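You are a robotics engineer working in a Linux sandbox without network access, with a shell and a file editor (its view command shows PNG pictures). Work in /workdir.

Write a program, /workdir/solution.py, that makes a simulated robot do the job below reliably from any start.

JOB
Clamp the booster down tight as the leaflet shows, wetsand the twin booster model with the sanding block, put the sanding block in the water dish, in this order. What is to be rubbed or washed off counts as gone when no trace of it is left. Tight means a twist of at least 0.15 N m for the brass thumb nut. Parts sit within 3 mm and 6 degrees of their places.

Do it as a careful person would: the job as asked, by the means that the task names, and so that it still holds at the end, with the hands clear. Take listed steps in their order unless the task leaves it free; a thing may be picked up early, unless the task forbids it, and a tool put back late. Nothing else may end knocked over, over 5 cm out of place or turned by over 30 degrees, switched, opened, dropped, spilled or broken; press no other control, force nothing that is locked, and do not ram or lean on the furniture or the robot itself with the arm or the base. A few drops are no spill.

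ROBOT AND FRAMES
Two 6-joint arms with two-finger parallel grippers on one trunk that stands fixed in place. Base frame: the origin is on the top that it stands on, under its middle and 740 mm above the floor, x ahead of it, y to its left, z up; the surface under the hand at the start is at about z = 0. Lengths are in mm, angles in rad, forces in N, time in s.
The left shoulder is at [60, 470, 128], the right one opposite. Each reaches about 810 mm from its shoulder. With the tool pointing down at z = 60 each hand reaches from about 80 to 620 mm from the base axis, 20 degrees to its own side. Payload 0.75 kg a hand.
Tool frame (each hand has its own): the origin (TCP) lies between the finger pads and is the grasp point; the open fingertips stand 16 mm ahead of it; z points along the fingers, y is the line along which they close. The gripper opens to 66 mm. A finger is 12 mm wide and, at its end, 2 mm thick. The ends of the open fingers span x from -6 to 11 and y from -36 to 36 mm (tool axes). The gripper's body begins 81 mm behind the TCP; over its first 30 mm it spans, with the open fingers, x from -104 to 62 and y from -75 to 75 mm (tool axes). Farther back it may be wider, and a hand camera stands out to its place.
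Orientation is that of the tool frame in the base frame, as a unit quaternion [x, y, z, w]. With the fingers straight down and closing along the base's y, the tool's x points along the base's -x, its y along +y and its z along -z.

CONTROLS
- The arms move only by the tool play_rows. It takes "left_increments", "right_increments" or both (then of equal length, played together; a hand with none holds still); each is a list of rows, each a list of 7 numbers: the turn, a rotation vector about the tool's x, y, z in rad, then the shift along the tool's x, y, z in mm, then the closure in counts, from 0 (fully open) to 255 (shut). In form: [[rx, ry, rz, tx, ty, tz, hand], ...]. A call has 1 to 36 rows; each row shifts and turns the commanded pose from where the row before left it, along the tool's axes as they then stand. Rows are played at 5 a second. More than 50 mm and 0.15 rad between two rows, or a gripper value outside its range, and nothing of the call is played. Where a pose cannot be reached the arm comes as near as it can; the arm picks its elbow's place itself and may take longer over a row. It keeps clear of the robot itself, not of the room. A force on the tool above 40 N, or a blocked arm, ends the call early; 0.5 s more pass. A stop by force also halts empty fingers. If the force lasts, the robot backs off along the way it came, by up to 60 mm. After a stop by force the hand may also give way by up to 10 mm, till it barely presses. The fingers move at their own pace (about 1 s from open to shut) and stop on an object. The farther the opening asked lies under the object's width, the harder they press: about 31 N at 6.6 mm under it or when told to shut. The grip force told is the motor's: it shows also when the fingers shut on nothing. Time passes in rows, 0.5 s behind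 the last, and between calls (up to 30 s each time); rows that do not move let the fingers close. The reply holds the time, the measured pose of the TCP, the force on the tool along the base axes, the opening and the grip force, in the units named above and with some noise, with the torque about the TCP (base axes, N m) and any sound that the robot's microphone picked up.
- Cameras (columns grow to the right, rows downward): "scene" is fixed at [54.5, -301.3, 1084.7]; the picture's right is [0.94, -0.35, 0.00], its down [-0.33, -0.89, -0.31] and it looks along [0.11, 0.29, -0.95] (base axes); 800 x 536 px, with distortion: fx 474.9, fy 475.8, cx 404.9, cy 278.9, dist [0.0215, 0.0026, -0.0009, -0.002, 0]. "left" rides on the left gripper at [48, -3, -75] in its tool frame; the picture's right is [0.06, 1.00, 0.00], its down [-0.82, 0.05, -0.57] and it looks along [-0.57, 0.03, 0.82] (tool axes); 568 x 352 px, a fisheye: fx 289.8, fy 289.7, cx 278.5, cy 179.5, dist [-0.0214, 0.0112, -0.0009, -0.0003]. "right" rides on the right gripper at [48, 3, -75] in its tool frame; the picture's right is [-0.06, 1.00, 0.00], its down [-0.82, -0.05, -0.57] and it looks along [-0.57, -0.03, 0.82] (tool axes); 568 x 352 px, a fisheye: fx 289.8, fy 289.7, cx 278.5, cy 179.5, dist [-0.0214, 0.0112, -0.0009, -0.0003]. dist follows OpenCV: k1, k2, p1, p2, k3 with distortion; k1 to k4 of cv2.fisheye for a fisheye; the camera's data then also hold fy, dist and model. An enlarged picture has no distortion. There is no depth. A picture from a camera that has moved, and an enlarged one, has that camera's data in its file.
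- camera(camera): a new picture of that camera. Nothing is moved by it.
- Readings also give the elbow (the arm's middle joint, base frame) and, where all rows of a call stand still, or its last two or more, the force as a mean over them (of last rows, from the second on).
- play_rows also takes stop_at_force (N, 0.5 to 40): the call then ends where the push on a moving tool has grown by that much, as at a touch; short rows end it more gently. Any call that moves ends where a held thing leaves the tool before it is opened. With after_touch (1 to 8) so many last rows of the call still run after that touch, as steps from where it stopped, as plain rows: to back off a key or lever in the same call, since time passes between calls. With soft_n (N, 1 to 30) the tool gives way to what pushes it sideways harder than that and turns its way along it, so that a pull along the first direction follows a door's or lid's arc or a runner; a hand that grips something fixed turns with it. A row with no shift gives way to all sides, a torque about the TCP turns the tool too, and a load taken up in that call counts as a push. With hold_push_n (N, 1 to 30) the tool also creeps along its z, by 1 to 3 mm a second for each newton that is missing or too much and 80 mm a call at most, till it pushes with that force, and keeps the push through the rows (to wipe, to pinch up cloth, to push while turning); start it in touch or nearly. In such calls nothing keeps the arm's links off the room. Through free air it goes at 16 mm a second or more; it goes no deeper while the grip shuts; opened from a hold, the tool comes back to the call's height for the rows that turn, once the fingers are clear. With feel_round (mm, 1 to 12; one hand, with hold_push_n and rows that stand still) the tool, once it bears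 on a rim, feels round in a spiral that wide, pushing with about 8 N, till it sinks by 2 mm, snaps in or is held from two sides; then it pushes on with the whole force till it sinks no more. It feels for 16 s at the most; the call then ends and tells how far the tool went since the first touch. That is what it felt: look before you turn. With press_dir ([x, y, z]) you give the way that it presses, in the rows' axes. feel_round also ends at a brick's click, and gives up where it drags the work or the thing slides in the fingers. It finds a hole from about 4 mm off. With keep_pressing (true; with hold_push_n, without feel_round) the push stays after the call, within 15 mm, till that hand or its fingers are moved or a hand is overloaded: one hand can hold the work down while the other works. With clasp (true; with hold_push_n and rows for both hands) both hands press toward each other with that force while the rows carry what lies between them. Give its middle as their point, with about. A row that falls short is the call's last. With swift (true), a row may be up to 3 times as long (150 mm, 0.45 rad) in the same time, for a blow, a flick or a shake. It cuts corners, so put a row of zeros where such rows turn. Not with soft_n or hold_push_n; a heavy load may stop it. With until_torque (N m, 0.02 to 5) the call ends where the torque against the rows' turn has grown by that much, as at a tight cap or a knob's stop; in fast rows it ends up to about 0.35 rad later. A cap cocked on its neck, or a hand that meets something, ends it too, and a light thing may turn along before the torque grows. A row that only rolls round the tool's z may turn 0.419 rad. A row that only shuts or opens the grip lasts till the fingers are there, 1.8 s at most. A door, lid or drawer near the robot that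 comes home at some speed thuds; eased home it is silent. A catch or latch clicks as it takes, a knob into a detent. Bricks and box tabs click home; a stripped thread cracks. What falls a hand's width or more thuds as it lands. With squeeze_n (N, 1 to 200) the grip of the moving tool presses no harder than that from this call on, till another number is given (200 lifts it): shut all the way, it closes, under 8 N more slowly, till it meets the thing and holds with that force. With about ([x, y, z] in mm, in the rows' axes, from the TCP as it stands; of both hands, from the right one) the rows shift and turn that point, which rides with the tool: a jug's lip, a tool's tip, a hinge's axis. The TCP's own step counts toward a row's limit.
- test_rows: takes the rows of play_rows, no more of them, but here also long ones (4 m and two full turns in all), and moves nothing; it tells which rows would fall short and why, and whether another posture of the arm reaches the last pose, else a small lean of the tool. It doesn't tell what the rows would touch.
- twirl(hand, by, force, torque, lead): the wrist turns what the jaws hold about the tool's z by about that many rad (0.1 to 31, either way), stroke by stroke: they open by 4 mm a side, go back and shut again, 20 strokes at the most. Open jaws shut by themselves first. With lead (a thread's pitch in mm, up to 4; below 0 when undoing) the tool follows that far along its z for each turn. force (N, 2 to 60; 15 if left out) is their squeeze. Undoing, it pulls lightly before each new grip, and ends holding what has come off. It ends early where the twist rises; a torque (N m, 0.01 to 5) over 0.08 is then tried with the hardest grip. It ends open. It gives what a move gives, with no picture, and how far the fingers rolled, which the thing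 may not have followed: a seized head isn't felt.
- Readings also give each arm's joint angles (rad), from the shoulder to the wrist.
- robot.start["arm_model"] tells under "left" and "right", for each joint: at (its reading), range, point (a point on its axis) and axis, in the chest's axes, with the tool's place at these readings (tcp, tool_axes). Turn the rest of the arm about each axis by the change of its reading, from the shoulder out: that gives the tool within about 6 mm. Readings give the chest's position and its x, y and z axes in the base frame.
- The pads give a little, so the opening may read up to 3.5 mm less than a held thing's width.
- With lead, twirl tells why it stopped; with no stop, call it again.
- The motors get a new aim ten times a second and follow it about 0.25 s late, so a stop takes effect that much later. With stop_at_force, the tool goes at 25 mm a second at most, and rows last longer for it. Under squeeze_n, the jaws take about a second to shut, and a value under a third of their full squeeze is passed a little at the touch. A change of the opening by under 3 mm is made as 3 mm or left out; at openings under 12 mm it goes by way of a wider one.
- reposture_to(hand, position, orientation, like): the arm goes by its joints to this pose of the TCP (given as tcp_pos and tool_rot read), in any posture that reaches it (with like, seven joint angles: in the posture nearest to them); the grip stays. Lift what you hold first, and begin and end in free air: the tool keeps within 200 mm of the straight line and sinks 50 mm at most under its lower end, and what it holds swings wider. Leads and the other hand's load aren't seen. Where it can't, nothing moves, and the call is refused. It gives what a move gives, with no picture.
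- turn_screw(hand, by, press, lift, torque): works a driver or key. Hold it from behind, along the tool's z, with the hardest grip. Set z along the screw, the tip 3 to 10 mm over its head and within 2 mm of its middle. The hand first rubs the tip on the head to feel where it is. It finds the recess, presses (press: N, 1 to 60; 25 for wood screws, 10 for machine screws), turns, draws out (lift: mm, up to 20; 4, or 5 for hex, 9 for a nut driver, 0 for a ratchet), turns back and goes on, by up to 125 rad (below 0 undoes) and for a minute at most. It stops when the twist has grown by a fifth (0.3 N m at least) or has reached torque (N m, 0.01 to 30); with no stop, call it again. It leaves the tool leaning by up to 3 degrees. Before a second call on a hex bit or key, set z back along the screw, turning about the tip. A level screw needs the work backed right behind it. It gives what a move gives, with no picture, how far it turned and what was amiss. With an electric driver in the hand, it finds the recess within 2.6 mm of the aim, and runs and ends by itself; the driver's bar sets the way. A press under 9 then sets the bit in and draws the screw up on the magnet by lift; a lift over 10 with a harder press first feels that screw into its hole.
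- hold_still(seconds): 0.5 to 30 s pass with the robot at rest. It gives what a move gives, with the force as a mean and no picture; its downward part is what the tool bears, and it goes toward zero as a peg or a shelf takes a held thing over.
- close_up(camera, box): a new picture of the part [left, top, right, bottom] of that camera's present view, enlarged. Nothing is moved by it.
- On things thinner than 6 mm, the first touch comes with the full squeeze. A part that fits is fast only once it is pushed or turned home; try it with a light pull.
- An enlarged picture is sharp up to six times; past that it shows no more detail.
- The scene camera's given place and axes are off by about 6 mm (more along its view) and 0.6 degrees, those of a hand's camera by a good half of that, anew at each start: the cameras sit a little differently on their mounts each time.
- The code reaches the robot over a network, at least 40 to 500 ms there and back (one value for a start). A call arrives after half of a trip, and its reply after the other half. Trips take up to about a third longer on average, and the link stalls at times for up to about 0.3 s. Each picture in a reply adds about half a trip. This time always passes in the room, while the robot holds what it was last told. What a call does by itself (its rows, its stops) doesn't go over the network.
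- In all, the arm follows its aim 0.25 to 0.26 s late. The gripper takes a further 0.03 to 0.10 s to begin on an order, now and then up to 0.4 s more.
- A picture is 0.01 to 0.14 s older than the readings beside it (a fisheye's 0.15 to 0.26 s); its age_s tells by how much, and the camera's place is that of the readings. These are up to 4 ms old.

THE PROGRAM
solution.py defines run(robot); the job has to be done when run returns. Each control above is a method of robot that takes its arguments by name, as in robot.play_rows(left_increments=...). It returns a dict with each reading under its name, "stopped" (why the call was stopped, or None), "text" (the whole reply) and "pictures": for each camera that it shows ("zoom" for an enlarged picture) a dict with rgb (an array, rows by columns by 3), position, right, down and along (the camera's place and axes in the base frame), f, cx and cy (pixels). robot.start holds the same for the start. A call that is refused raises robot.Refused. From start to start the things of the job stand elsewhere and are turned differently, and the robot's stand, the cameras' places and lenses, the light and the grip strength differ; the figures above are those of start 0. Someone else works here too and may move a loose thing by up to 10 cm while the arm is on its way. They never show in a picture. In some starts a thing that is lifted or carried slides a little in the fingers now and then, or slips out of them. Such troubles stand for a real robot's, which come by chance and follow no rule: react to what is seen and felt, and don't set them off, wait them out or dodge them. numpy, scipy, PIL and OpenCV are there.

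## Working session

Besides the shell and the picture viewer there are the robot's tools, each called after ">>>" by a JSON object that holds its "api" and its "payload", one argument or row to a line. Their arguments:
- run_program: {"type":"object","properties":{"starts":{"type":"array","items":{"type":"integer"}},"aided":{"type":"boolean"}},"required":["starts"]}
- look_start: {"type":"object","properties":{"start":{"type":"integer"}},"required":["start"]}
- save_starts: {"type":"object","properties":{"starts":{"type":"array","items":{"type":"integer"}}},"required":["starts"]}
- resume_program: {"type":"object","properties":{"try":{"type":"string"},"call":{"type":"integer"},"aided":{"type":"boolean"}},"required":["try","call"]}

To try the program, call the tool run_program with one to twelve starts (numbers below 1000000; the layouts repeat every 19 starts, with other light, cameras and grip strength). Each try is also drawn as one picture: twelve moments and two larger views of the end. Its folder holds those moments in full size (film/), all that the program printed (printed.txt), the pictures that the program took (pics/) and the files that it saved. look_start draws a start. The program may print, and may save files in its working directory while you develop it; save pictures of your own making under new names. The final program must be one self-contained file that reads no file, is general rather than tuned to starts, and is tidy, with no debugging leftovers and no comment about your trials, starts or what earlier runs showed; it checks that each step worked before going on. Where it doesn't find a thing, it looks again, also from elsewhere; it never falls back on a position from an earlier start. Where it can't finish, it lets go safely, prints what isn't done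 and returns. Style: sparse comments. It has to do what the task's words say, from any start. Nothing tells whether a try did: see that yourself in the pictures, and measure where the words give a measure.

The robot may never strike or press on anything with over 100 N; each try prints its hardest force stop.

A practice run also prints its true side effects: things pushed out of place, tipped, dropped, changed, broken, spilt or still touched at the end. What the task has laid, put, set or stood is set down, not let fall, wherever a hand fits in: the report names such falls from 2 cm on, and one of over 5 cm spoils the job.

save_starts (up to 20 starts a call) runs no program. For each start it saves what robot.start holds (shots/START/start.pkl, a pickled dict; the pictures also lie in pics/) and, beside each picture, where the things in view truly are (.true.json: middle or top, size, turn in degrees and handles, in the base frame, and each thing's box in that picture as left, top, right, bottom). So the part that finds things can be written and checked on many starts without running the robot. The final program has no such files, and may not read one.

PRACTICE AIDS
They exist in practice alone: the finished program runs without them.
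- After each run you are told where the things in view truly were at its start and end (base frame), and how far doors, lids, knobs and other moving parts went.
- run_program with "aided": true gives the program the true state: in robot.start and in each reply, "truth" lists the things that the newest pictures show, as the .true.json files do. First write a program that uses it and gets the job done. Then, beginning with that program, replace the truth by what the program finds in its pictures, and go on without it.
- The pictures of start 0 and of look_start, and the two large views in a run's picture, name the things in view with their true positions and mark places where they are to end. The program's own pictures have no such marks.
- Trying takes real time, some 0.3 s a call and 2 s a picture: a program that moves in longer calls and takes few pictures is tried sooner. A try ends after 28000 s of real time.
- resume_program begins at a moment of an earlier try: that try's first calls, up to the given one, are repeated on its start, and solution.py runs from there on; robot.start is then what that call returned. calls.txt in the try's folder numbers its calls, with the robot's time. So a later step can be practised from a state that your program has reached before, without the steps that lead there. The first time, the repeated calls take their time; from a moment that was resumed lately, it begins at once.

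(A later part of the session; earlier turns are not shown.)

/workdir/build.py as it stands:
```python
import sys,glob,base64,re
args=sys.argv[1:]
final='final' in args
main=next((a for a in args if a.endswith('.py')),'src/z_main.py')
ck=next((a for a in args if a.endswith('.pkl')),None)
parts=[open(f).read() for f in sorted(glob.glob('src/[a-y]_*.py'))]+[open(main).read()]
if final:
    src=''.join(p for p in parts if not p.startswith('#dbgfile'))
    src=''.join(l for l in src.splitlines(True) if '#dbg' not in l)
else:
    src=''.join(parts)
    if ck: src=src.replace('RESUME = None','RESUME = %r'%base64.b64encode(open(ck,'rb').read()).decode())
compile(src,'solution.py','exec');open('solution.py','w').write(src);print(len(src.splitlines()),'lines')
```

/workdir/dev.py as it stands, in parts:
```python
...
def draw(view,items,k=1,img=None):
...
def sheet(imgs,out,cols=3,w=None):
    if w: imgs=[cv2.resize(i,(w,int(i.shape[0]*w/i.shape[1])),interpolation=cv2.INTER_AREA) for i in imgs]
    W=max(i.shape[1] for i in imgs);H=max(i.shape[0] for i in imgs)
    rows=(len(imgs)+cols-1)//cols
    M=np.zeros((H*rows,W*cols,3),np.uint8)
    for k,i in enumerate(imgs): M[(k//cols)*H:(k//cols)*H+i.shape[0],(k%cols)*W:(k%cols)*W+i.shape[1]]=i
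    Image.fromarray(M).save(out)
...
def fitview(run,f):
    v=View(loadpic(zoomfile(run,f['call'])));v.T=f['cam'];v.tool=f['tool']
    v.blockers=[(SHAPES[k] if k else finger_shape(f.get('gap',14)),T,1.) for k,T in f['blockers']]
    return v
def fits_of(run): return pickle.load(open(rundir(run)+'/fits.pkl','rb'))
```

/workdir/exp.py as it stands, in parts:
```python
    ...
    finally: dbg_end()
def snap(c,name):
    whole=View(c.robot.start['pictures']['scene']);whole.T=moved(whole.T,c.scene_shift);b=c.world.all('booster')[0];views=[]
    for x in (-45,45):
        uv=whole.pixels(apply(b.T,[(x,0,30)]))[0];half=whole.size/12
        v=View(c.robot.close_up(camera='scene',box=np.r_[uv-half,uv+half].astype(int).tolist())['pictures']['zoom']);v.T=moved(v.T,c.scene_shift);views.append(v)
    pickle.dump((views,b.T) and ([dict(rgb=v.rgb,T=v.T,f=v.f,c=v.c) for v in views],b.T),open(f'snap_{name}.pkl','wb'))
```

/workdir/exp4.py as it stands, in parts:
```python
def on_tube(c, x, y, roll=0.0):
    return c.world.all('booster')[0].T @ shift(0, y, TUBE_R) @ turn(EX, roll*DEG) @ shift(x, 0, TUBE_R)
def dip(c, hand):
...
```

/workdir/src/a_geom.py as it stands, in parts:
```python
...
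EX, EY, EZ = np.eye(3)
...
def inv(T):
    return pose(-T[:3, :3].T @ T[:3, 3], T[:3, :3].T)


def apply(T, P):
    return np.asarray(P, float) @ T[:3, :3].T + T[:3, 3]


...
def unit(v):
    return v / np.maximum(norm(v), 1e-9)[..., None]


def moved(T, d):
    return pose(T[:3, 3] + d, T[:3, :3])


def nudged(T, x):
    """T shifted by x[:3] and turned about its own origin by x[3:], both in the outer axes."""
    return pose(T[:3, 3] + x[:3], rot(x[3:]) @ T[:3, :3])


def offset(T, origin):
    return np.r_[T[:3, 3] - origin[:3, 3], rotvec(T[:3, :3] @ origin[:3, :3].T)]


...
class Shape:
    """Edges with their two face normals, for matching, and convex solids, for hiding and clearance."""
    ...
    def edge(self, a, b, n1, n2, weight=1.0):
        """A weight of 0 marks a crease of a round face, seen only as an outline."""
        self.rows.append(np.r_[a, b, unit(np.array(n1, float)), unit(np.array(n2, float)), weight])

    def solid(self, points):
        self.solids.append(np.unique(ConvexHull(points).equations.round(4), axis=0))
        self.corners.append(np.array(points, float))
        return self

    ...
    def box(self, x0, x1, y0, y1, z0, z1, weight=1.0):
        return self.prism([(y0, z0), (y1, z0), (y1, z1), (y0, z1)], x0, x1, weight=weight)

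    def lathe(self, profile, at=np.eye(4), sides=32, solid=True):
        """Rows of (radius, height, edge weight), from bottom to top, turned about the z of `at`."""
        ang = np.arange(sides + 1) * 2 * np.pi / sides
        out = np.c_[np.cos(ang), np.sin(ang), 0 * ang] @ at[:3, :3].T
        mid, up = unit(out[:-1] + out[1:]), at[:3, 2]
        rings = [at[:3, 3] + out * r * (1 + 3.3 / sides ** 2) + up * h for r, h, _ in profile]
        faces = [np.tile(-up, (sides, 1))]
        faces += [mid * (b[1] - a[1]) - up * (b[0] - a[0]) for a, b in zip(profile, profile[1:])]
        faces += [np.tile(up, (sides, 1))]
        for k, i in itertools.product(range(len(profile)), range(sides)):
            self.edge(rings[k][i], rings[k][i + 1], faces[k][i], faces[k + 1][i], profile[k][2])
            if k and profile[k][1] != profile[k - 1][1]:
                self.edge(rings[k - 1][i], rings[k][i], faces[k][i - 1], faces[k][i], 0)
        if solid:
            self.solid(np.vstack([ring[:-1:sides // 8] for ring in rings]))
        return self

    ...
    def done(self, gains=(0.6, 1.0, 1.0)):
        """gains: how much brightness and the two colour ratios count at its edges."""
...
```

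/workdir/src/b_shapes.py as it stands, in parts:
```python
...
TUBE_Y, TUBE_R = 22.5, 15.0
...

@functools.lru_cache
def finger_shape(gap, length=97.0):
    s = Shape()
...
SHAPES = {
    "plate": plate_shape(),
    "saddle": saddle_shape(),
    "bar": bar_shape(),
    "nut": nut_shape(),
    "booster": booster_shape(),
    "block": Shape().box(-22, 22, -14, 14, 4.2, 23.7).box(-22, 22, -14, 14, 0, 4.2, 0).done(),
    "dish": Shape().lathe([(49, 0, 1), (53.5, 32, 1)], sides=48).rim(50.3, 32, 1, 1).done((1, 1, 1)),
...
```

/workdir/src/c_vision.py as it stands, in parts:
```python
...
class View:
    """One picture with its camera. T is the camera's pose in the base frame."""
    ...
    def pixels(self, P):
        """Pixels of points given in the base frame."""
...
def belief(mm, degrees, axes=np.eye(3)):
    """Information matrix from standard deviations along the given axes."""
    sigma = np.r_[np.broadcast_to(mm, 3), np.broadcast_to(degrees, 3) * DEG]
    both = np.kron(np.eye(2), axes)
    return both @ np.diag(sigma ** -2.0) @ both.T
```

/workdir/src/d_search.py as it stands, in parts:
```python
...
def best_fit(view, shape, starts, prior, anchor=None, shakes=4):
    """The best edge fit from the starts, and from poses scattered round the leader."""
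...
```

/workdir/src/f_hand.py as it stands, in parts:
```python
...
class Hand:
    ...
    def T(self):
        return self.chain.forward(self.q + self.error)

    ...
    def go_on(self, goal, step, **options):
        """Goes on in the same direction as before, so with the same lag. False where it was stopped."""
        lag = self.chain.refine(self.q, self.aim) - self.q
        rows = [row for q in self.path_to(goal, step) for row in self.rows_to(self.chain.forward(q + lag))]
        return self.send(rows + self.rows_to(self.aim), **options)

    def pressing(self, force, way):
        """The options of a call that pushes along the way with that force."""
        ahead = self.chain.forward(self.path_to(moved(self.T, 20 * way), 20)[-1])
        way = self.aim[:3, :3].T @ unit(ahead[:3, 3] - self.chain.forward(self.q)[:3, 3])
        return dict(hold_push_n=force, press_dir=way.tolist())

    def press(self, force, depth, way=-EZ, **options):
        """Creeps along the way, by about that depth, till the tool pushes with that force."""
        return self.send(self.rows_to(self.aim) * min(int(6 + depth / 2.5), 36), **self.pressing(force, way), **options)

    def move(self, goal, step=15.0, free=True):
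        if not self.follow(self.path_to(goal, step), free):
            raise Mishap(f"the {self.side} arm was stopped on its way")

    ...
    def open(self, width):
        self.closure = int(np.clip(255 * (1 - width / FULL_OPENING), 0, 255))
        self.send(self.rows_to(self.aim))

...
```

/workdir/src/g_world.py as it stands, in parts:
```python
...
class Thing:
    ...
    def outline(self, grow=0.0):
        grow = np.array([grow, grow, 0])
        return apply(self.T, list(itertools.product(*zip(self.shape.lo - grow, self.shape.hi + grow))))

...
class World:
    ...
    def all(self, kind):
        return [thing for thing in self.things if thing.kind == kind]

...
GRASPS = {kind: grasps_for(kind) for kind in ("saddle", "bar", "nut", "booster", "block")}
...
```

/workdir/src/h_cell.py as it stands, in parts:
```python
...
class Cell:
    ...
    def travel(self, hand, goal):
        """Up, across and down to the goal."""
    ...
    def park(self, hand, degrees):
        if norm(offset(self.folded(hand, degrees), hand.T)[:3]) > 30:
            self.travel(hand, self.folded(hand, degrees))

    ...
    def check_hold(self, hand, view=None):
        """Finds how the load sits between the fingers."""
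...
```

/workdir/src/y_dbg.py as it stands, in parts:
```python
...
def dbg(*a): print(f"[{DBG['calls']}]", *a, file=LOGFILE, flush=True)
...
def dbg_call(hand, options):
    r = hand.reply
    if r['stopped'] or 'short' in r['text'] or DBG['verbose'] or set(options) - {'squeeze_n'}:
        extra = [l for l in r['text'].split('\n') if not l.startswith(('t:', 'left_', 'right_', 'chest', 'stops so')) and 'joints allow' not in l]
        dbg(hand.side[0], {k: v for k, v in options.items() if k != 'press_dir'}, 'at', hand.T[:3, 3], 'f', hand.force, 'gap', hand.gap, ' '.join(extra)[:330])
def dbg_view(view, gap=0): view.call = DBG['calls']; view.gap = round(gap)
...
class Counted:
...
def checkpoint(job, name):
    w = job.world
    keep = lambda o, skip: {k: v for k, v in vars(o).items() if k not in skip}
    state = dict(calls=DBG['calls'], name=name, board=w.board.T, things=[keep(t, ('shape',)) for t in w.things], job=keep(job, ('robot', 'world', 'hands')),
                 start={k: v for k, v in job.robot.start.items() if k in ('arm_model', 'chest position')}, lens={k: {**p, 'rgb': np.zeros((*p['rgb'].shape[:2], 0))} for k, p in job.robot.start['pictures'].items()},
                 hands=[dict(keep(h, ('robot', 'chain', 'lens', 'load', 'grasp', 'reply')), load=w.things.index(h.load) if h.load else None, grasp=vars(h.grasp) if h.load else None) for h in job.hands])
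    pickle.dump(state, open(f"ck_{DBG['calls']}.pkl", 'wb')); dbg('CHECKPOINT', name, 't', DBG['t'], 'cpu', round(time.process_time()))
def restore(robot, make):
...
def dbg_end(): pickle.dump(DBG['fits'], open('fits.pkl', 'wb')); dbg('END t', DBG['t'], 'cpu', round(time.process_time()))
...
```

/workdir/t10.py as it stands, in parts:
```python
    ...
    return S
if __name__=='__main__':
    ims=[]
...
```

View /workdir/v/m.png

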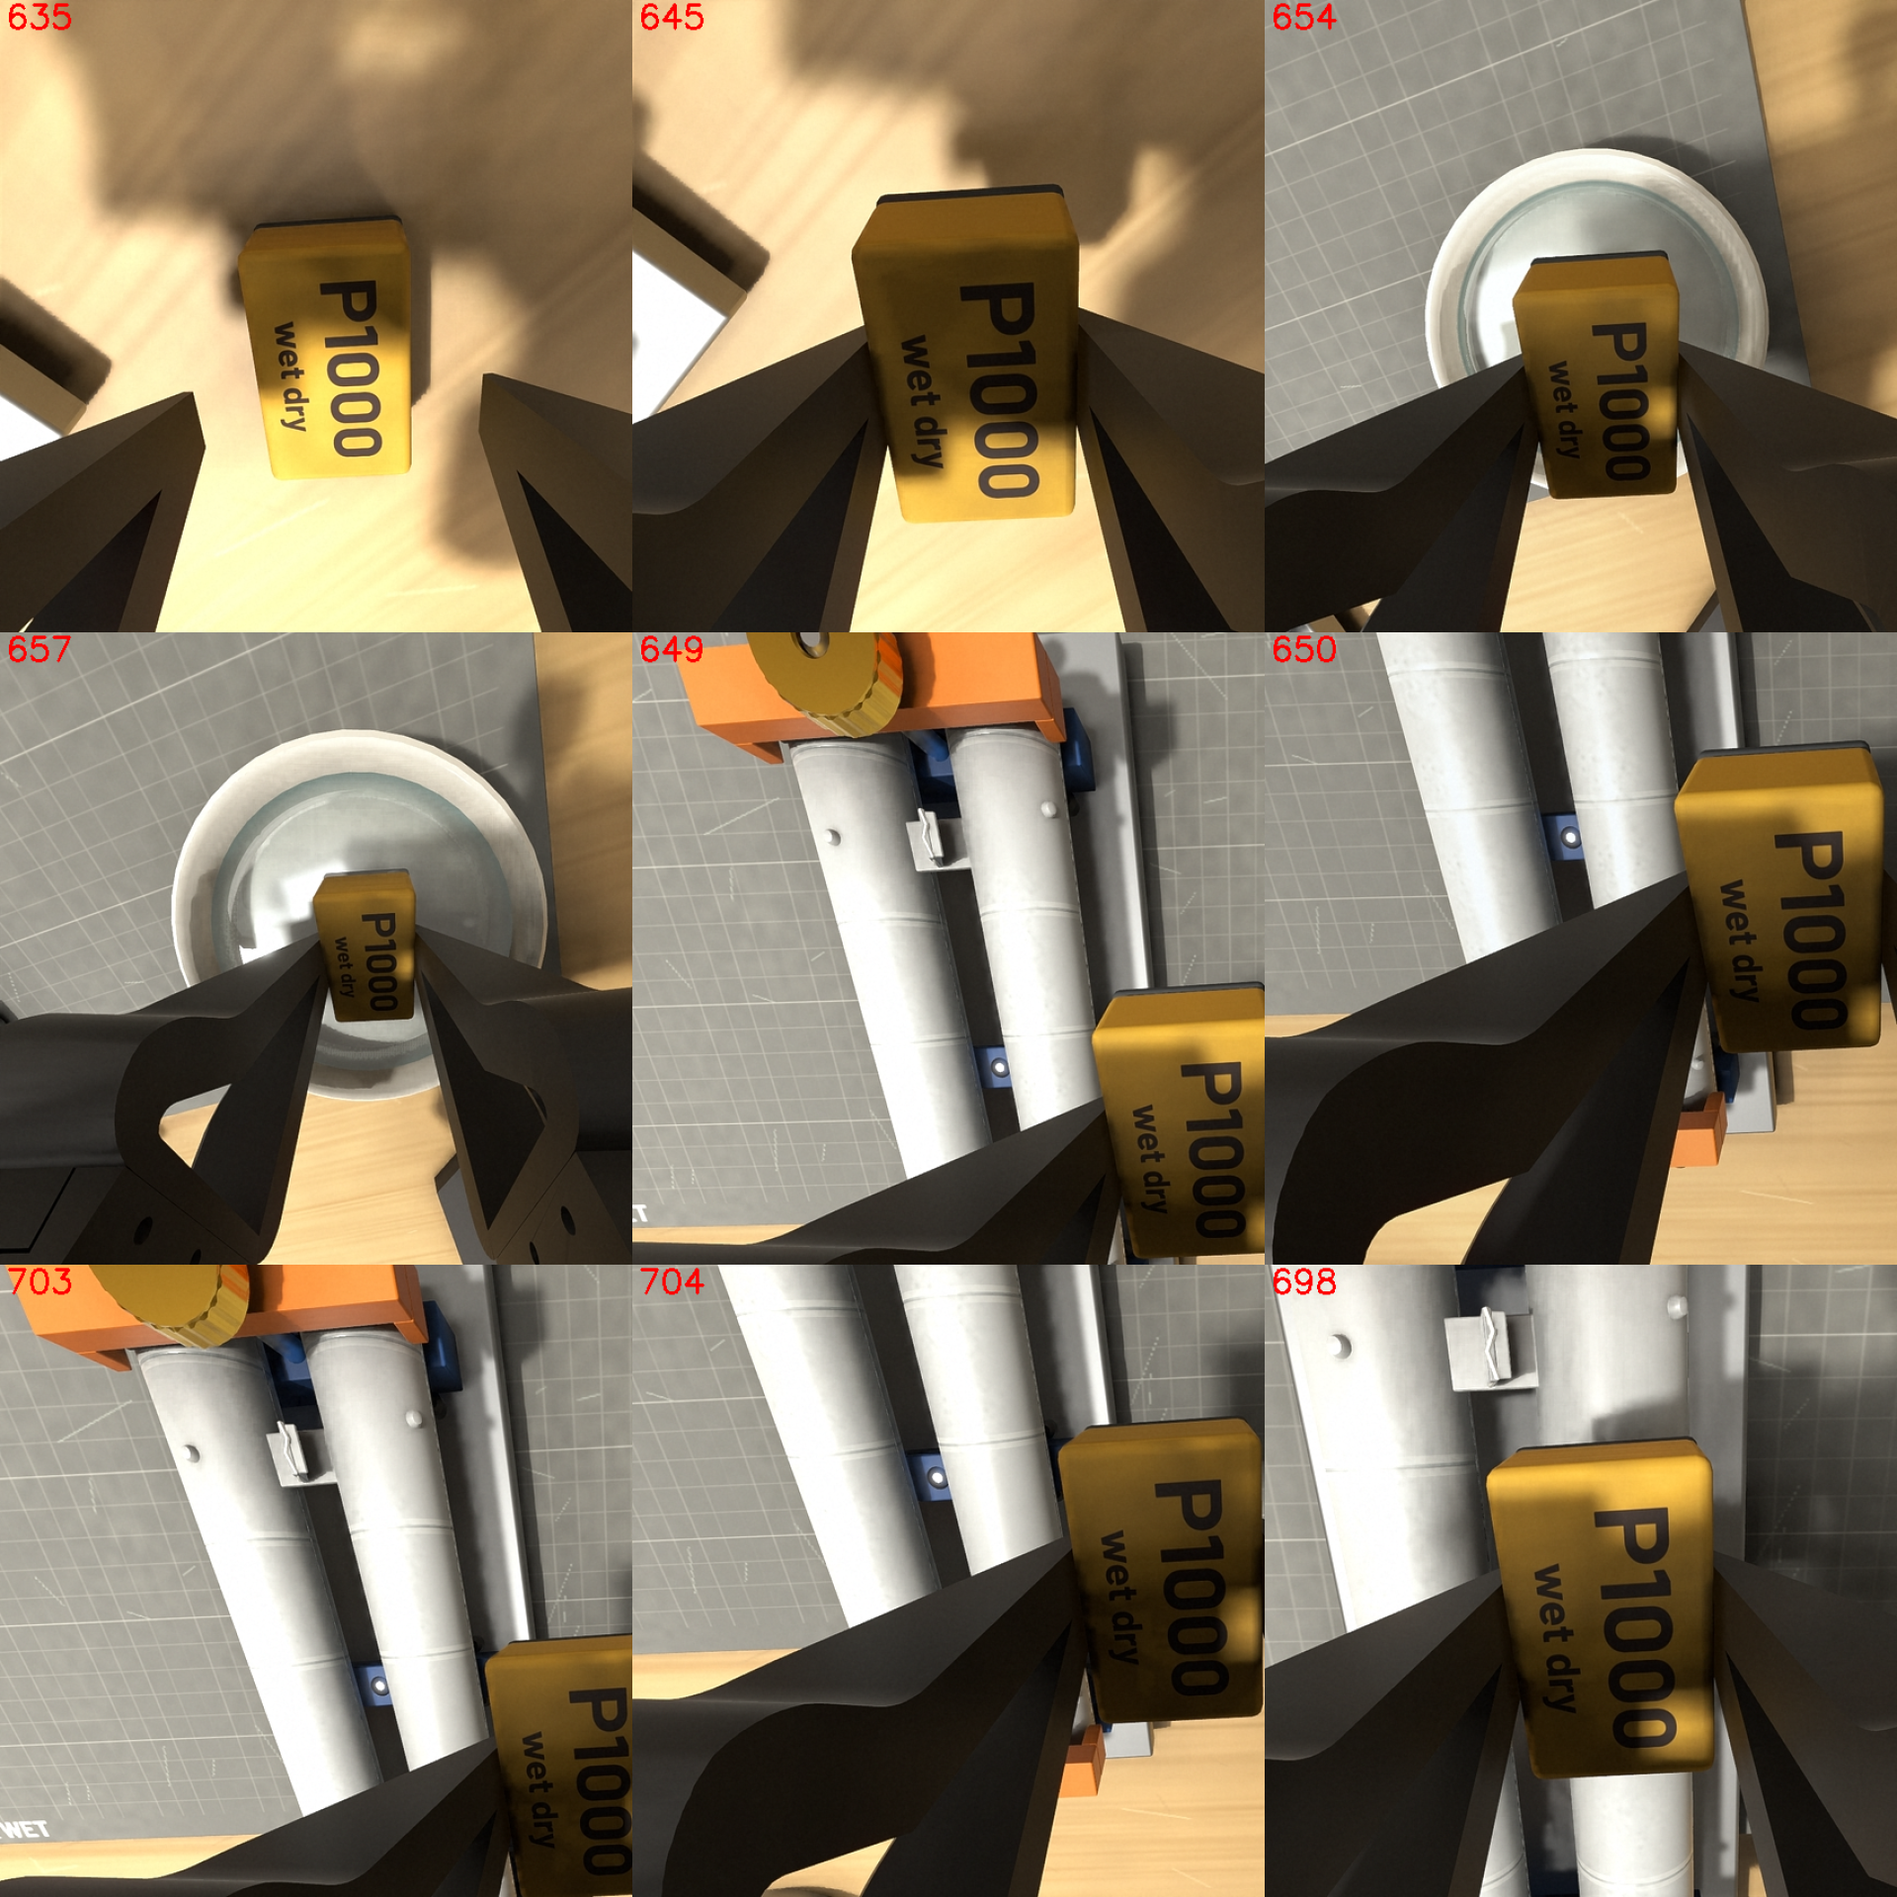

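```bash
cd /workdir && cat sf.py; python - <<'E'
from dev import *
F=fits_of('025');ims=[]
for f in F:
    if f['kind']=='block' and f['call'] in (576,586,638):
        v=fitview('025',f)
        items=[(SHAPES['block'],f['T'])]
        if f['call']>580: items.append((SHAPES['block'],f['tool']@inv(GRASPS['block'][0].T)))
        ims.append(draw(v,items,2))
sheet(ims,'v/m.png',3,640)
E
ls runs/025*/pics/*true* | head -3
```

```text
from dev import *
run=sys.argv[1];F=fits_of(run);ims=[]
for c in map(int,sys.argv[2:]):
    fs=[f for f in F if f['call']==c];im=None
    for i,f in enumerate(fs):
        v=fitview(run,f)
        if im is None: im=v.rgb.copy()
        P,t,w=edge_points(v,SHAPES[f['kind']],f['T'],700)
        for x,y in np.round(v.pixels(apply(f['T'],P))).astype(int): im[y,x]=[(255,0,0),(0,255,0),(255,0,255)][i%3]
        cv2.putText(im,f"{c} {f['kind']} {f['score']:.2f}",(4,14+14*i),0,.45,(255,0,0),1)
    ims.append(im)
sheet(ims,'v/m.png',min(3,len(ims)))ls: cannot access 'runs/025*/pics/*true*': No such file or directory
```

View /workdir/v/m.png

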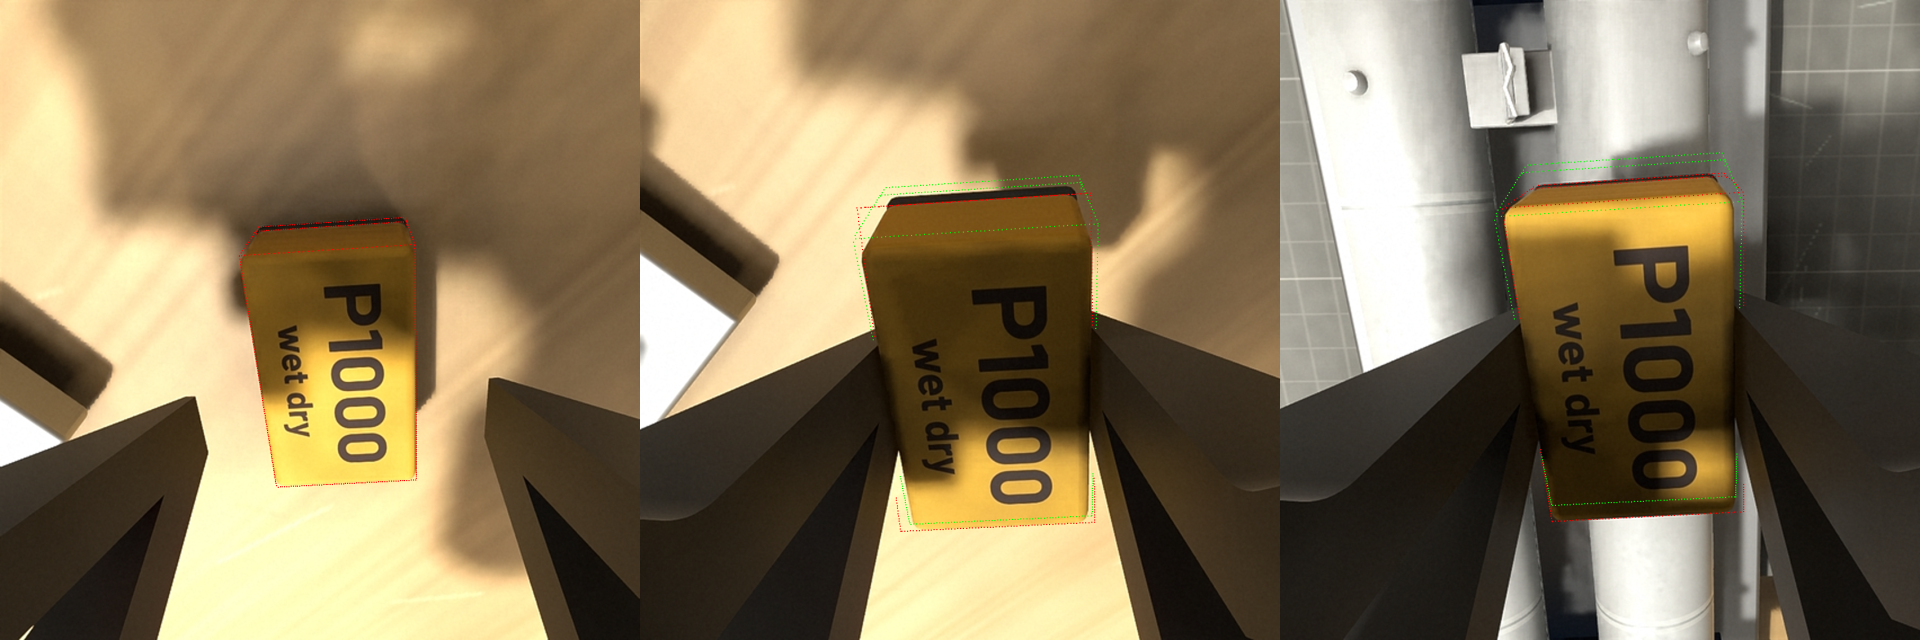

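```bash
cd /workdir && python - <<'E'
p='src/a_geom.py';s=open(p).read()
new='''    def rounded(self, points):
        """A smooth convex body, seen only by its outline."""
        hull = ConvexHull(points)
        for i, (corners, others) in enumerate(zip(hull.simplices, hull.neighbors)):
            for k, j in enumerate(others):
                if i < j and hull.equations[i, :3] @ hull.equations[j, :3] < 0.9999:
                    self.edge(*hull.points[np.delete(corners, k)], hull.equations[i, :3], hull.equations[j, :3], 0)
        return self.solid(points)

    def lathe('''
s=s.replace("    def lathe(",new,1);open(p,'w').write(s)
E
cat > t15.py <<'E'
from dev import *
def block_shape(L=22,W=14,H=24,r=2,pad=4,inset=0.3,rv=2):
    s=Shape();signs=np.array(list(itertools.product((-1,1),repeat=2)))
    def ring(z,d): 
        return [(*(k*(np.array([L-rv,W-rv])+max(rv-d,0)*np.array([np.cos(a),np.sin(a)])-max(d-rv,0))),z) for k in signs for a in np.radians([0,45,90])]
    s.rounded(np.unique(np.round(ring(pad,0)+ring(H-r,0)+ring(H-r*.3,r*.3)+ring(H,r),4),axis=0))
    s.box(-L+inset,L-inset,-W+inset,W-inset,0,pad,0)
    c=[np.array([x*L,y*W,pad]) for x,y in ((1,1),(-1,1),(-1,-1),(1,-1))]
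    for a,b in zip(c,c[1:]+c[:1]):
        n=np.cross(b-a,EZ);d=unit(b-a)*rv;s.edge(a+d,b-d,n,n,1)
    return s.done()
F=[f for f in fits_of('025') if f['kind']=='block']
views=[fitview('025',f) for f in F[:3]]
def ev(sh,show=False):
    out=[];ims=[]
    for f,v in zip(F,views):
        if f['call']<580: T=f['T'];prior=belief((3,3,3),(1,1,2))
        else: T=moved(f['tool']@inv(GRASPS['block'][0].T),-1*EZ);prior=belief((3,1,3),(.7,2,.7),f['tool'][:3,:3])
        fit=best_fit(v,sh,[T],prior,T);out.append((round(fit.score,2),(offset(fit.T,T)*[1,1,1,57,57,57]).round(1).tolist() if f['call']>580 else fit.T[:3,3].round(1).tolist()))
        if show: ims.append(draw(v,[(sh,fit.T)],2))
    if show: sheet(ims,'v/m.png',3,640)
    return out
if __name__=='__main__':
  for kw in [dict(),dict(r=1,rv=1),dict(r=3,rv=3),dict(r=1.5,rv=1.5),dict(r=2.5,rv=2.5),dict(pad=3),dict(pad=5),dict(inset=0),dict(inset=1),dict(inset=.6,pad=4.5)]:
    print(kw,ev(block_shape(**kw)))
  ev(block_shape(),True)
E
python t15.py
```

```text
{} [(np.float64(0.89), [120.8, -260.9, 0.9]), (np.float64(0.78), [121.3, -260.2, 1.2]), (np.float64(0.71), [-1.7, 2.1, 1.6, 5.4, 5.8, -0.4])]
{'r': 1, 'rv': 1} [(np.float64(0.86), [120.7, -260.6, -0.6]), (np.float64(0.82), [121.4, -260.0, -0.2]), (np.float64(0.7), [-1.7, 2.3, 0.8, 5.9, 5.8, -0.5])]
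{'r': 3, 'rv': 3} [(np.float64(0.83), [120.7, -261.2, 2.4]), (np.float64(0.71), [121.4, -260.5, 2.3]), (np.float64(0.66), [-0.0, 0.0, 3.9, -4.0, -2.5, 0.4])]
{'r': 1.5, 'rv': 1.5} [(np.float64(0.88), [120.7, -260.8, 0.2]), (np.float64(0.8), [121.3, -260.0, 0.5]), (np.float64(0.71), [-1.6, 2.2, 1.2, 5.7, 5.7, -0.5])]
{'r': 2.5, 'rv': 2.5} [(np.float64(0.87), [120.8, -261.0, 1.7]), (np.float64(0.74), [121.3, -260.3, 1.8]), (np.float64(0.67), [0.0, 0.1, 3.5, -4.1, -2.9, 0.4])]
{'pad': 3} [(np.float64(0.9), [120.7, -260.8, 0.8]), (np.float64(0.83), [120.6, -259.8, 1.0]), (np.float64(0.72), [-1.7, 1.9, 1.2, 3.7, 4.4, -0.3])]
{'pad': 5} [(np.float64(0.87), [121.2, -261.3, 1.0]), (np.float64(0.86), [121.3, -260.3, 1.4]), (np.float64(0.71), [-0.2, 0.6, 2.7, -1.4, -0.7, 0.2])]
{'inset': 0} [(np.float64(0.87), [121.0, -261.1, 0.9]), (np.float64(0.84), [121.1, -260.0, 1.2]), (np.float64(0.7), [-0.7, 0.8, 2.2, -1.4, -0.4, 0.2])]
{'inset': 1} [(np.float64(0.92), [120.9, -261.0, 0.9]), (np.float64(0.84), [121.3, -260.1, 1.2]), (np.float64(0.74), [-1.0, 1.0, 1.9, -0.4, 0.8, 0.1])]
{'inset': 0.6, 'pad': 4.5} [(np.float64(0.91), [121.0, -261.0, 1.0]), (np.float64(0.88), [121.0, -259.9, 1.2]), (np.float64(0.74), [-1.5, 1.7, 1.6, 4.0, 4.6, -0.3])]
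```

View /workdir/v/m.png

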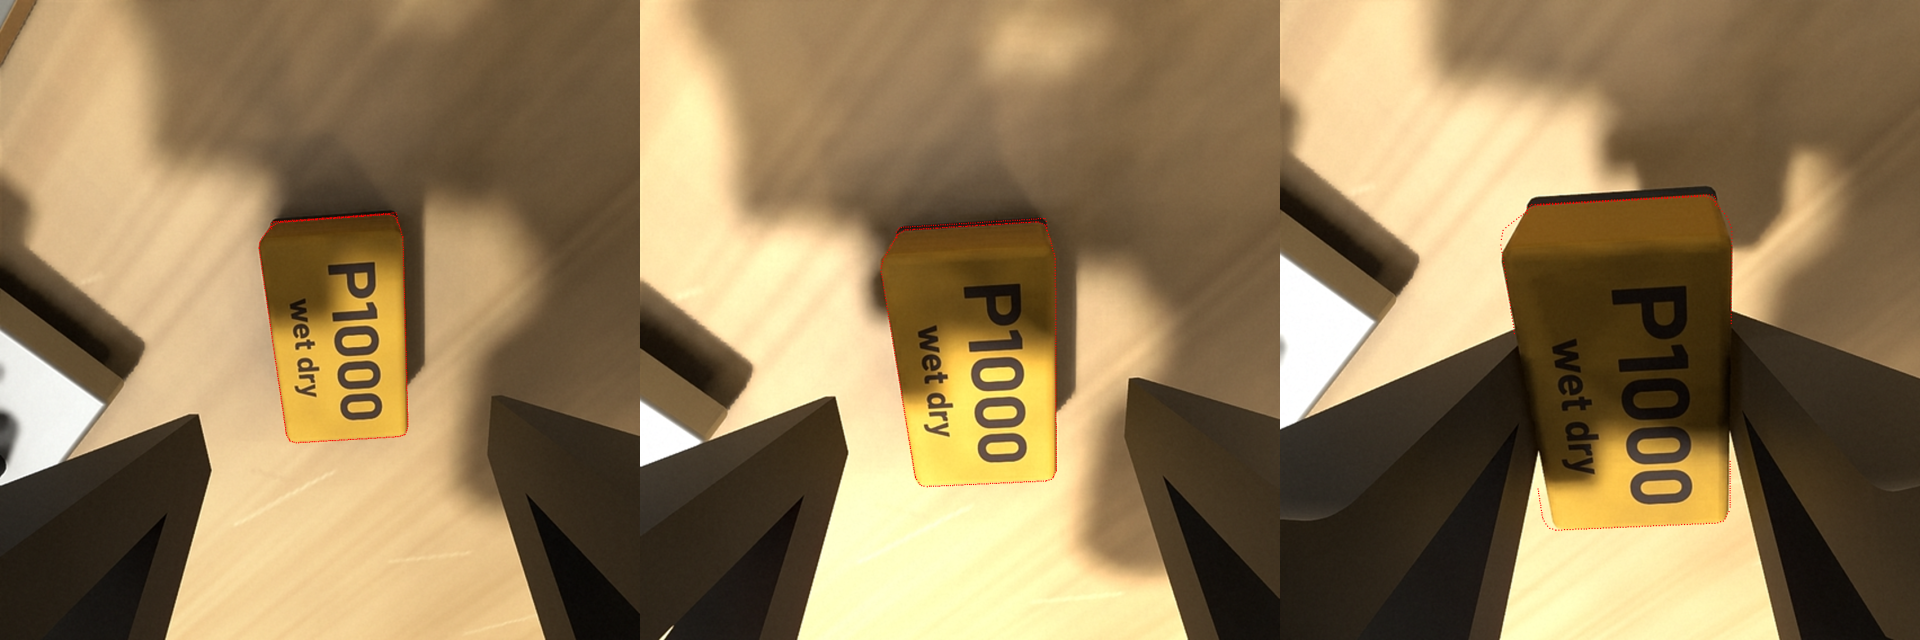

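```bash
cd /workdir && cat > t16.py <<'E'
from t15 import *
import t15
F=[f for f in fits_of('025') if f['kind']=='block'][2:]
views=[fitview('025',f) for f in F]
def hold(sh,f,v):
    axes=f['tool'][:3,:3];guess=f['tool']@inv(GRASPS['block'][0].T)
    prior=belief((4,.6,4),(.7,6,.7),axes)
    starts = [nudged(guess, np.r_[axes @ (x, 0, z), 0, 0, 0]) for x, z in ((0, 0), (3, 0), (-3, 0), (0, 3), (0, -3))]
    fit=best_fit(v,sh,starts,prior,guess)
    return fit,(offset(inv(f['tool'])@fit.T,inv(GRASPS['block'][0].T))*[1,1,1,57,57,57]).round(1)[[0,1,2,4]].tolist()
for W in (14,13.5,13,12.6):
  for kw in (dict(r=1.5,rv=1.5,inset=.6,pad=4.3),dict(r=1.5,rv=1.5,inset=0,pad=4.3)):
    sh=block_shape(W=W,**kw);res=[hold(sh,f,v) for f,v in zip(F,views)]
    print(W,kw['inset'],[(round(float(a.score),2),b) for a,b in res])
sh=block_shape(W=13,r=1.5,rv=1.5,inset=.6,pad=4.3)
sheet([draw(v,[(sh,hold(sh,f,v)[0].T)],2) for f,v in zip(F,views)],'v/m.png',2,760)
E
python t16.py
```

```text
14 0.6 [(0.73, [-2.4, -0.5, -0.2, -6.1]), (0.73, [-2.3, 0.4, -1.0, -4.7]), (0.75, [-3.3, -0.3, 1.7, -6.1]), (0.75, [-6.2, -0.4, 1.5, -7.9])]
14 0 [(0.72, [-1.3, 0.4, -0.7, 0.2]), (0.7, [-2.6, -0.1, 1.6, -3.0]), (0.73, [-3.2, -0.3, 1.6, -5.8]), (0.73, [-3.8, -0.4, 1.4, -8.5])]
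13.5 0.6 [(0.78, [-2.2, -0.0, -0.1, -4.6]), (0.89, [-2.3, -0.0, -1.1, -4.9]), (0.93, [-2.5, 0.0, -1.5, -6.2]), (0.86, [-2.8, -0.1, -2.0, -7.8])]
13.5 0 [(0.89, [-1.2, 0.0, -0.8, 0.1]), (0.88, [-2.0, -0.0, -1.2, -3.5]), (0.89, [-2.4, 0.0, -1.5, -6.0]), (0.88, [-2.9, -0.0, -2.0, -8.5])]
13 0.6 [(0.73, [-0.8, 0.0, -1.9, -5.5]), (0.69, [-1.1, -0.2, -2.3, -4.9]), (0.71, [-1.4, -0.1, -2.6, -5.0]), (0.73, [-2.0, -0.2, -2.8, -7.1])]
13 0 [(0.7, [-1.2, -0.5, -0.8, 0.1]), (0.68, [-2.0, 0.4, -1.2, -3.4]), (0.64, [-2.5, -0.2, -1.9, -7.7]), (0.66, [-2.9, -0.2, -2.4, -10.3])]
12.6 0.6 [(0.62, [-0.7, 0.5, -1.9, -5.4]), (0.66, [-0.1, 0.4, -6.0, -4.7]), (0.69, [-1.5, 0.6, -2.6, -6.0]), (0.66, [-2.5, 0.5, -3.0, -10.9])]
12.6 0 [(0.62, [-1.4, 0.4, -2.7, -12.8]), (0.67, [-0.8, 0.4, -6.1, -4.0]), (0.7, [-1.2, 0.3, -6.5, -6.7]), (0.69, [-1.7, 0.2, -6.8, -9.1])]
```

View /workdir/v/m.png

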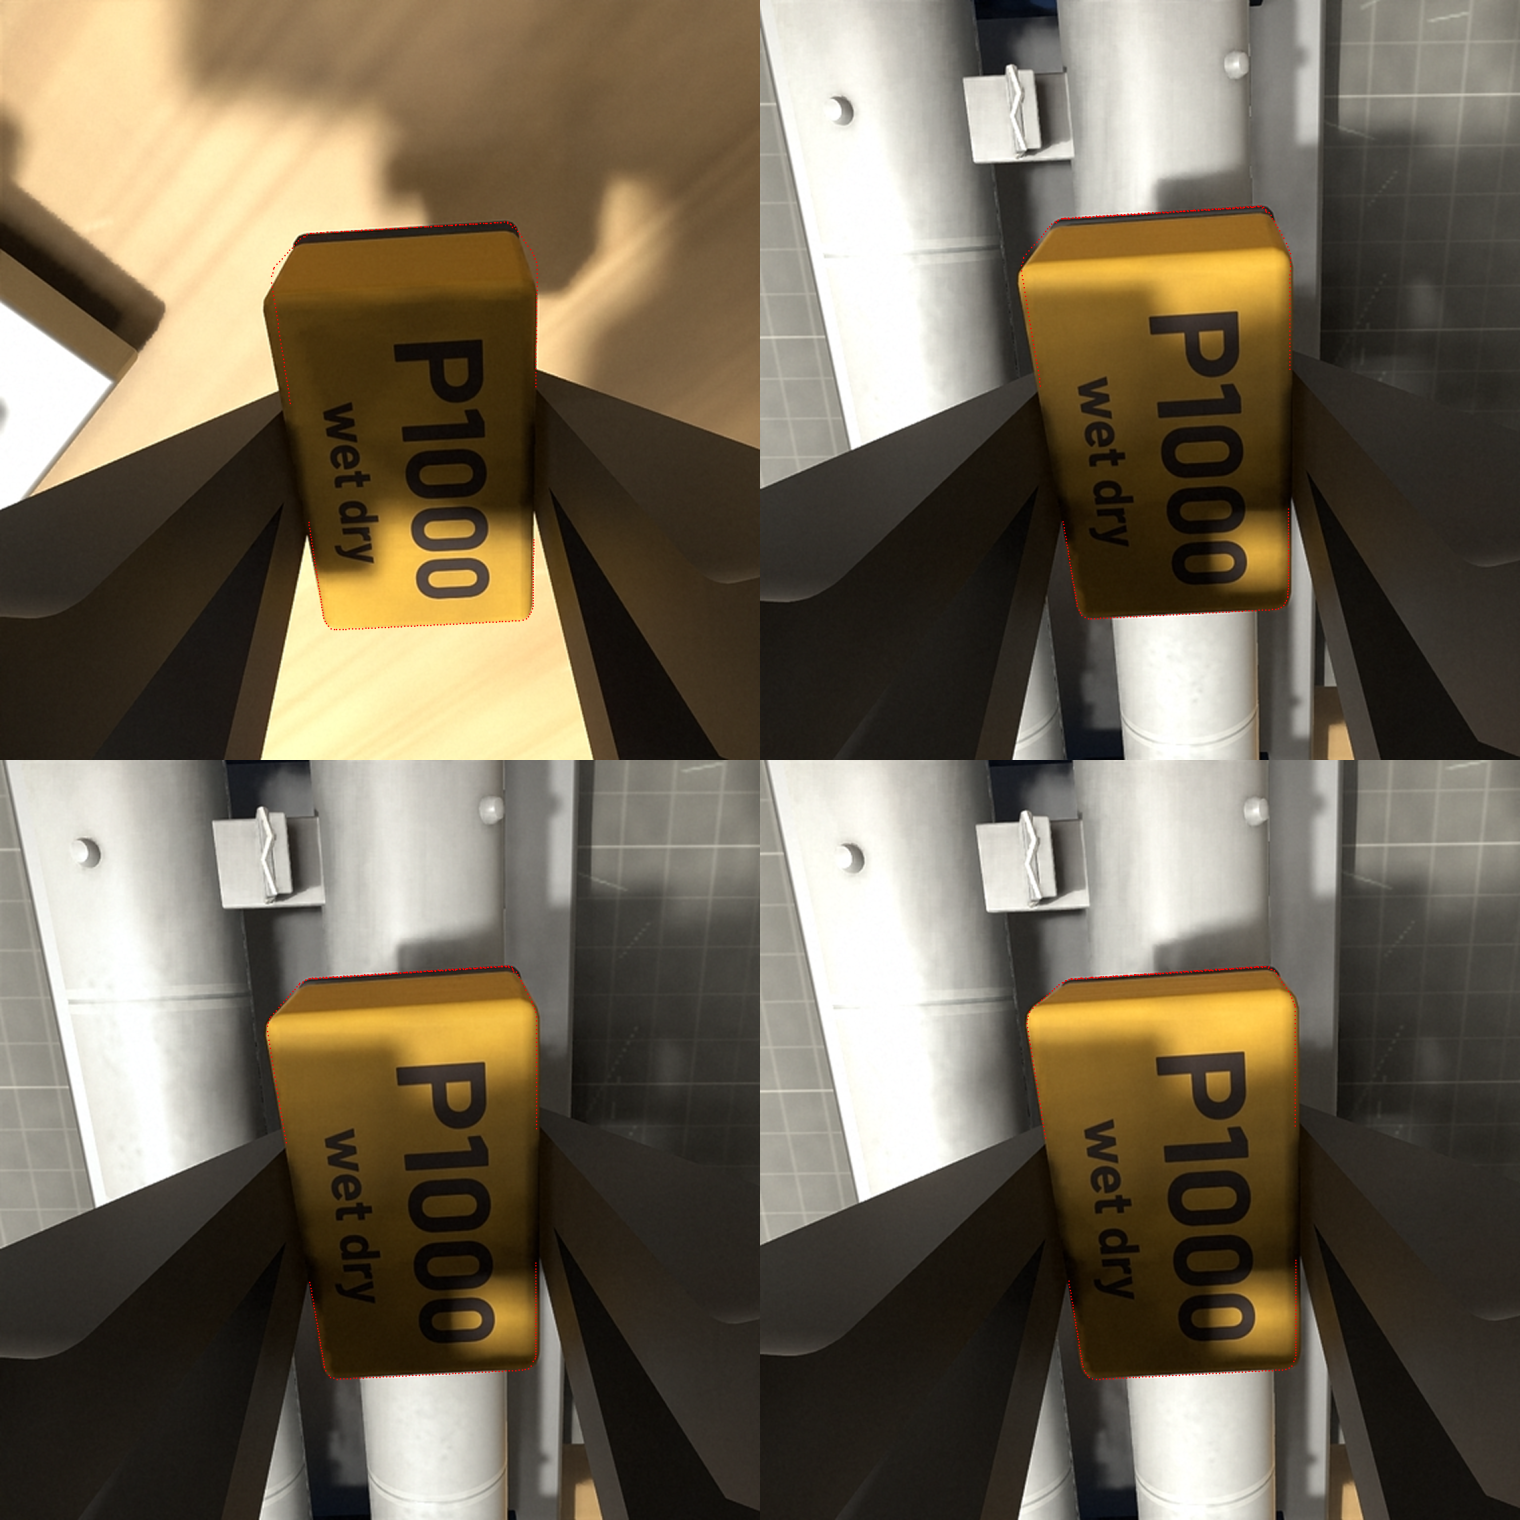

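```bash
cd /workdir && python - <<'E'
p='src/b_shapes.py';s=open(p).read()
s=s.replace('''@functools.lru_cache
def finger_shape''','''def block_shape():
    half, ways = np.array([22, 13.6]), [(1, 0), (0.707, 0.707), (0, 1)]
    s = Shape().rounded([(*((half - 1.5 + np.multiply(way, radius)) * signs), z) for way in ways
                         for signs in itertools.product((-1, 1), repeat=2) for radius, z in ((1.5, 0), (1.5, 22.5), (0.6, 23.9))])
    ring = np.c_[half * [(1, 1), (-1, 1), (-1, -1), (1, -1)], [4.3] * 4]
    for a, b in zip(ring, np.roll(ring, -1, 0)):
        s.edge(a + 1.5 * unit(b - a), b - 1.5 * unit(b - a), np.cross(b - a, EZ), np.cross(b - a, EZ))
    return s.done()


@functools.lru_cache
def finger_shape''')
s=s.replace('''Shape().box(-22, 22, -14, 14, 4.2, 23.7).box(-22, 22, -14, 14, 0, 4.2, 0).done(),''','block_shape(),')
open(p,'w').write(s)
E
cat > t16.py <<'E'
from t15 import *
print(ev(SHAPES['block']),len(SHAPES['block'].a),len(SHAPES['block'].solids[0]))
F=[f for f in fits_of('025') if f['kind']=='block'][2:]
views=[fitview('025',f) for f in F]
def hold(sh,f,v):
    axes=f['tool'][:3,:3];guess=f['tool']@inv(GRASPS['block'][0].T)
    prior=belief((4,.6,4),(.7,6,.7),axes)
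    starts = [nudged(guess, np.r_[axes @ (x, 0, z), 0, 0, 0]) for x, z in ((0, 0), (3, 0), (-3, 0), (0, 3), (0, -3))]
    fit=best_fit(v,sh,starts,prior,guess)
    return fit,(offset(inv(f['tool'])@fit.T,inv(GRASPS['block'][0].T))*[1,1,1,57,57,57]).round(1)[[0,1,2,4]].tolist()
print([(round(float(a.score),2),b) for a,b in [hold(SHAPES['block'],f,v) for f,v in zip(F,views)]])
E
python t16.py
python - <<'E'
s=open('/workdir/exp4.py').read()
s=s[:s.index('SN=[]')]+'''
def snap(c,name):
    for h in c.hands: c.park(h,0)
    whole=View(c.robot.start['pictures']['scene']);whole.T=moved(whole.T,c.scene_shift);b=c.world.all('booster')[0];views=[]
    for x in (0,0):
        uv=whole.pixels(apply(b.T,[(x,0,30)]))[0];half=whole.size/12
        v=View(c.robot.close_up(camera='scene',box=np.r_[uv-half,uv+half].astype(int).tolist())['pictures']['zoom']);v.T=moved(v.T,c.scene_shift);views.append(v)
    pickle.dump(([dict(rgb=v.rgb,T=v.T,f=v.f,c=v.c) for v in views],b.T),open(f'snap_{name}.pkl','wb'))
def strokes(c,hand,y,n,force,roll=0,ends=(42,-38)):
    tool=lambda x:on_tube(c,x,y,roll)@c.flip@inv(hand.hold)
    c.travel(hand,moved(tool(0),25*EZ));hand.move(moved(tool(0),5*EZ),5)
    down=-on_tube(c,0,y,roll)[:3,2]
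    hand.press(force,8,down)
    rel=lambda:offset(inv(on_tube(c,0,y,roll))@hand.T@hand.hold@inv(c.flip),np.eye(4))*[1,1,1,57,57,57]
    dbg('touch',rel())
    for k in range(n):
        x=ends[k%2]
        goal=moved(tool(x+np.sign(x)*c.slack*(1 if k else .5)),-down*rel()[2])
        hand.go_on(goal,10,**hand.pressing(force,down))
        if k: c.slack+=.7*(x-rel()[0])*np.sign(x)
        dbg('stroke',x,rel(),hand.force,c.slack)
    hand.move(moved(hand.T,20*EZ),7,free=False)
    c.check_hold(hand)
def run(robot):
    robot=Counted(robot)
    try:
        c=restore(robot,Job);c.slack=12
        hand=next(h for h in c.hands if h.load)
        hand.hold=inv(hand.grasp.T);c.check_hold(hand)
        y=TUBE_Y
        snap(c,'a0')
        dip(c,hand);checkpoint(c,'dipped')
        for k in range(1,6):
            strokes(c,hand,y,2 if k<4 else 4,3)
            snap(c,f'a{k}')
        checkpoint(c,'some')
    finally: dbg_end()
'''
open('/workdir/exp4.py','w').write(s)
E
sed -i "s/dbg(hand.side\[0\], {k/if not getattr(hand, 'quiet', 0): dbg(hand.side[0], {k/" src/y_dbg.py
python build.py exp4.py runs/025_start1/ck_586.pkl
```

```text
[(np.float64(0.72), [121.3, -260.9, 2.0]), (np.float64(0.65), [121.3, -259.8, 1.3]), (np.float64(0.89), [-1.0, 0.8, 1.8, -0.2, 0.2, 0.1])] 64 26
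[(0.89, [-1.3, 0.0, -0.8, -0.0]), (0.81, [-1.9, 0.0, -1.3, -3.0]), (0.79, [-2.3, -0.0, -1.7, -5.2]), (0.74, [-2.8, -0.0, -2.1, -7.4])]
1653 lines
```

>>> {"api": "resume_program", "payload": {
  "try": "025_start1",
  "call": 586,
  "aided": true
}}

```text
start 1: the program ran to its end; ended at 1564 s after 93 calls; force stops 0; side effects: wet block is still touched; picture: runs/026_start1/film.png
truly, at the start (base frame, mm): cradle plate middle [275.0, -152.0, 51.0], turned 1.0 degrees; twin booster model middle [425.0, 200.0, 24.0], turned -90.0 degrees; blue saddle middle [242.0, 98.0, 19.0], turned -47.0 degrees; blue saddle middle [265.0, 174.0, 19.0], turned -89.0 degrees; blue saddle middle [272.0, 239.0, 19.0], turned -153.0 degrees; orange clamp bar middle [155.0, 215.0, 11.0], turned -32.0 degrees; orange clamp bar middle [243.0, 351.0, 15.0], turned 36.0 degrees; brass thumb nut middle [487.0, 4.0, 16.0], turned -114.0 degrees; brass thumb nut middle [425.0, -386.0, 16.0], turned -151.0 degrees; sanding block middle [120.0, -261.0, 12.0], turned 139.0 degrees; wet dish top [260.0, -376.0, 13.0], turned -22.0 degrees; sanding board middle [360.0, -50.0, 4.0], turned -90.0 degrees; water dish middle [260.0, -376.0, 24.0], turned -22.0 degrees; cradle leaflet middle [635.0, -50.0, 133.0], turned -90.0 degrees
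truly, at the end (base frame, mm): cradle plate middle [275.0, -155.0, 51.0], turned 2.0 degrees; twin booster model middle [274.0, -156.0, 52.0], turned -178.0 degrees; blue saddle middle [275.0, -156.0, 33.0], turned -178.0 degrees; blue saddle middle [181.0, -158.0, 32.0], turned -178.0 degrees; blue saddle middle [369.0, -153.0, 34.0], turned -178.0 degrees; orange clamp bar middle [181.0, -158.0, 68.0], turned 1.0 degrees; orange clamp bar middle [369.0, -152.0, 70.0], turned 2.0 degrees; brass thumb nut middle [180.0, -158.0, 86.0], turned 167.0 degrees; brass thumb nut middle [368.0, -152.0, 88.0], turned 102.0 degrees; sanding block middle [276.0, -471.0, 183.0], turned 1.0 degrees; wet dish top [260.0, -376.0, 13.0], turned -22.0 degrees; water dish middle [260.0, -376.0, 24.0], turned -22.0 degrees; folded blue t-shirt middle [387.0, 540.0, 31.0], turned -89.0 degrees; folded blue t-shirt middle [397.0, 544.0, 10.0], turned -91.0 degrees
```

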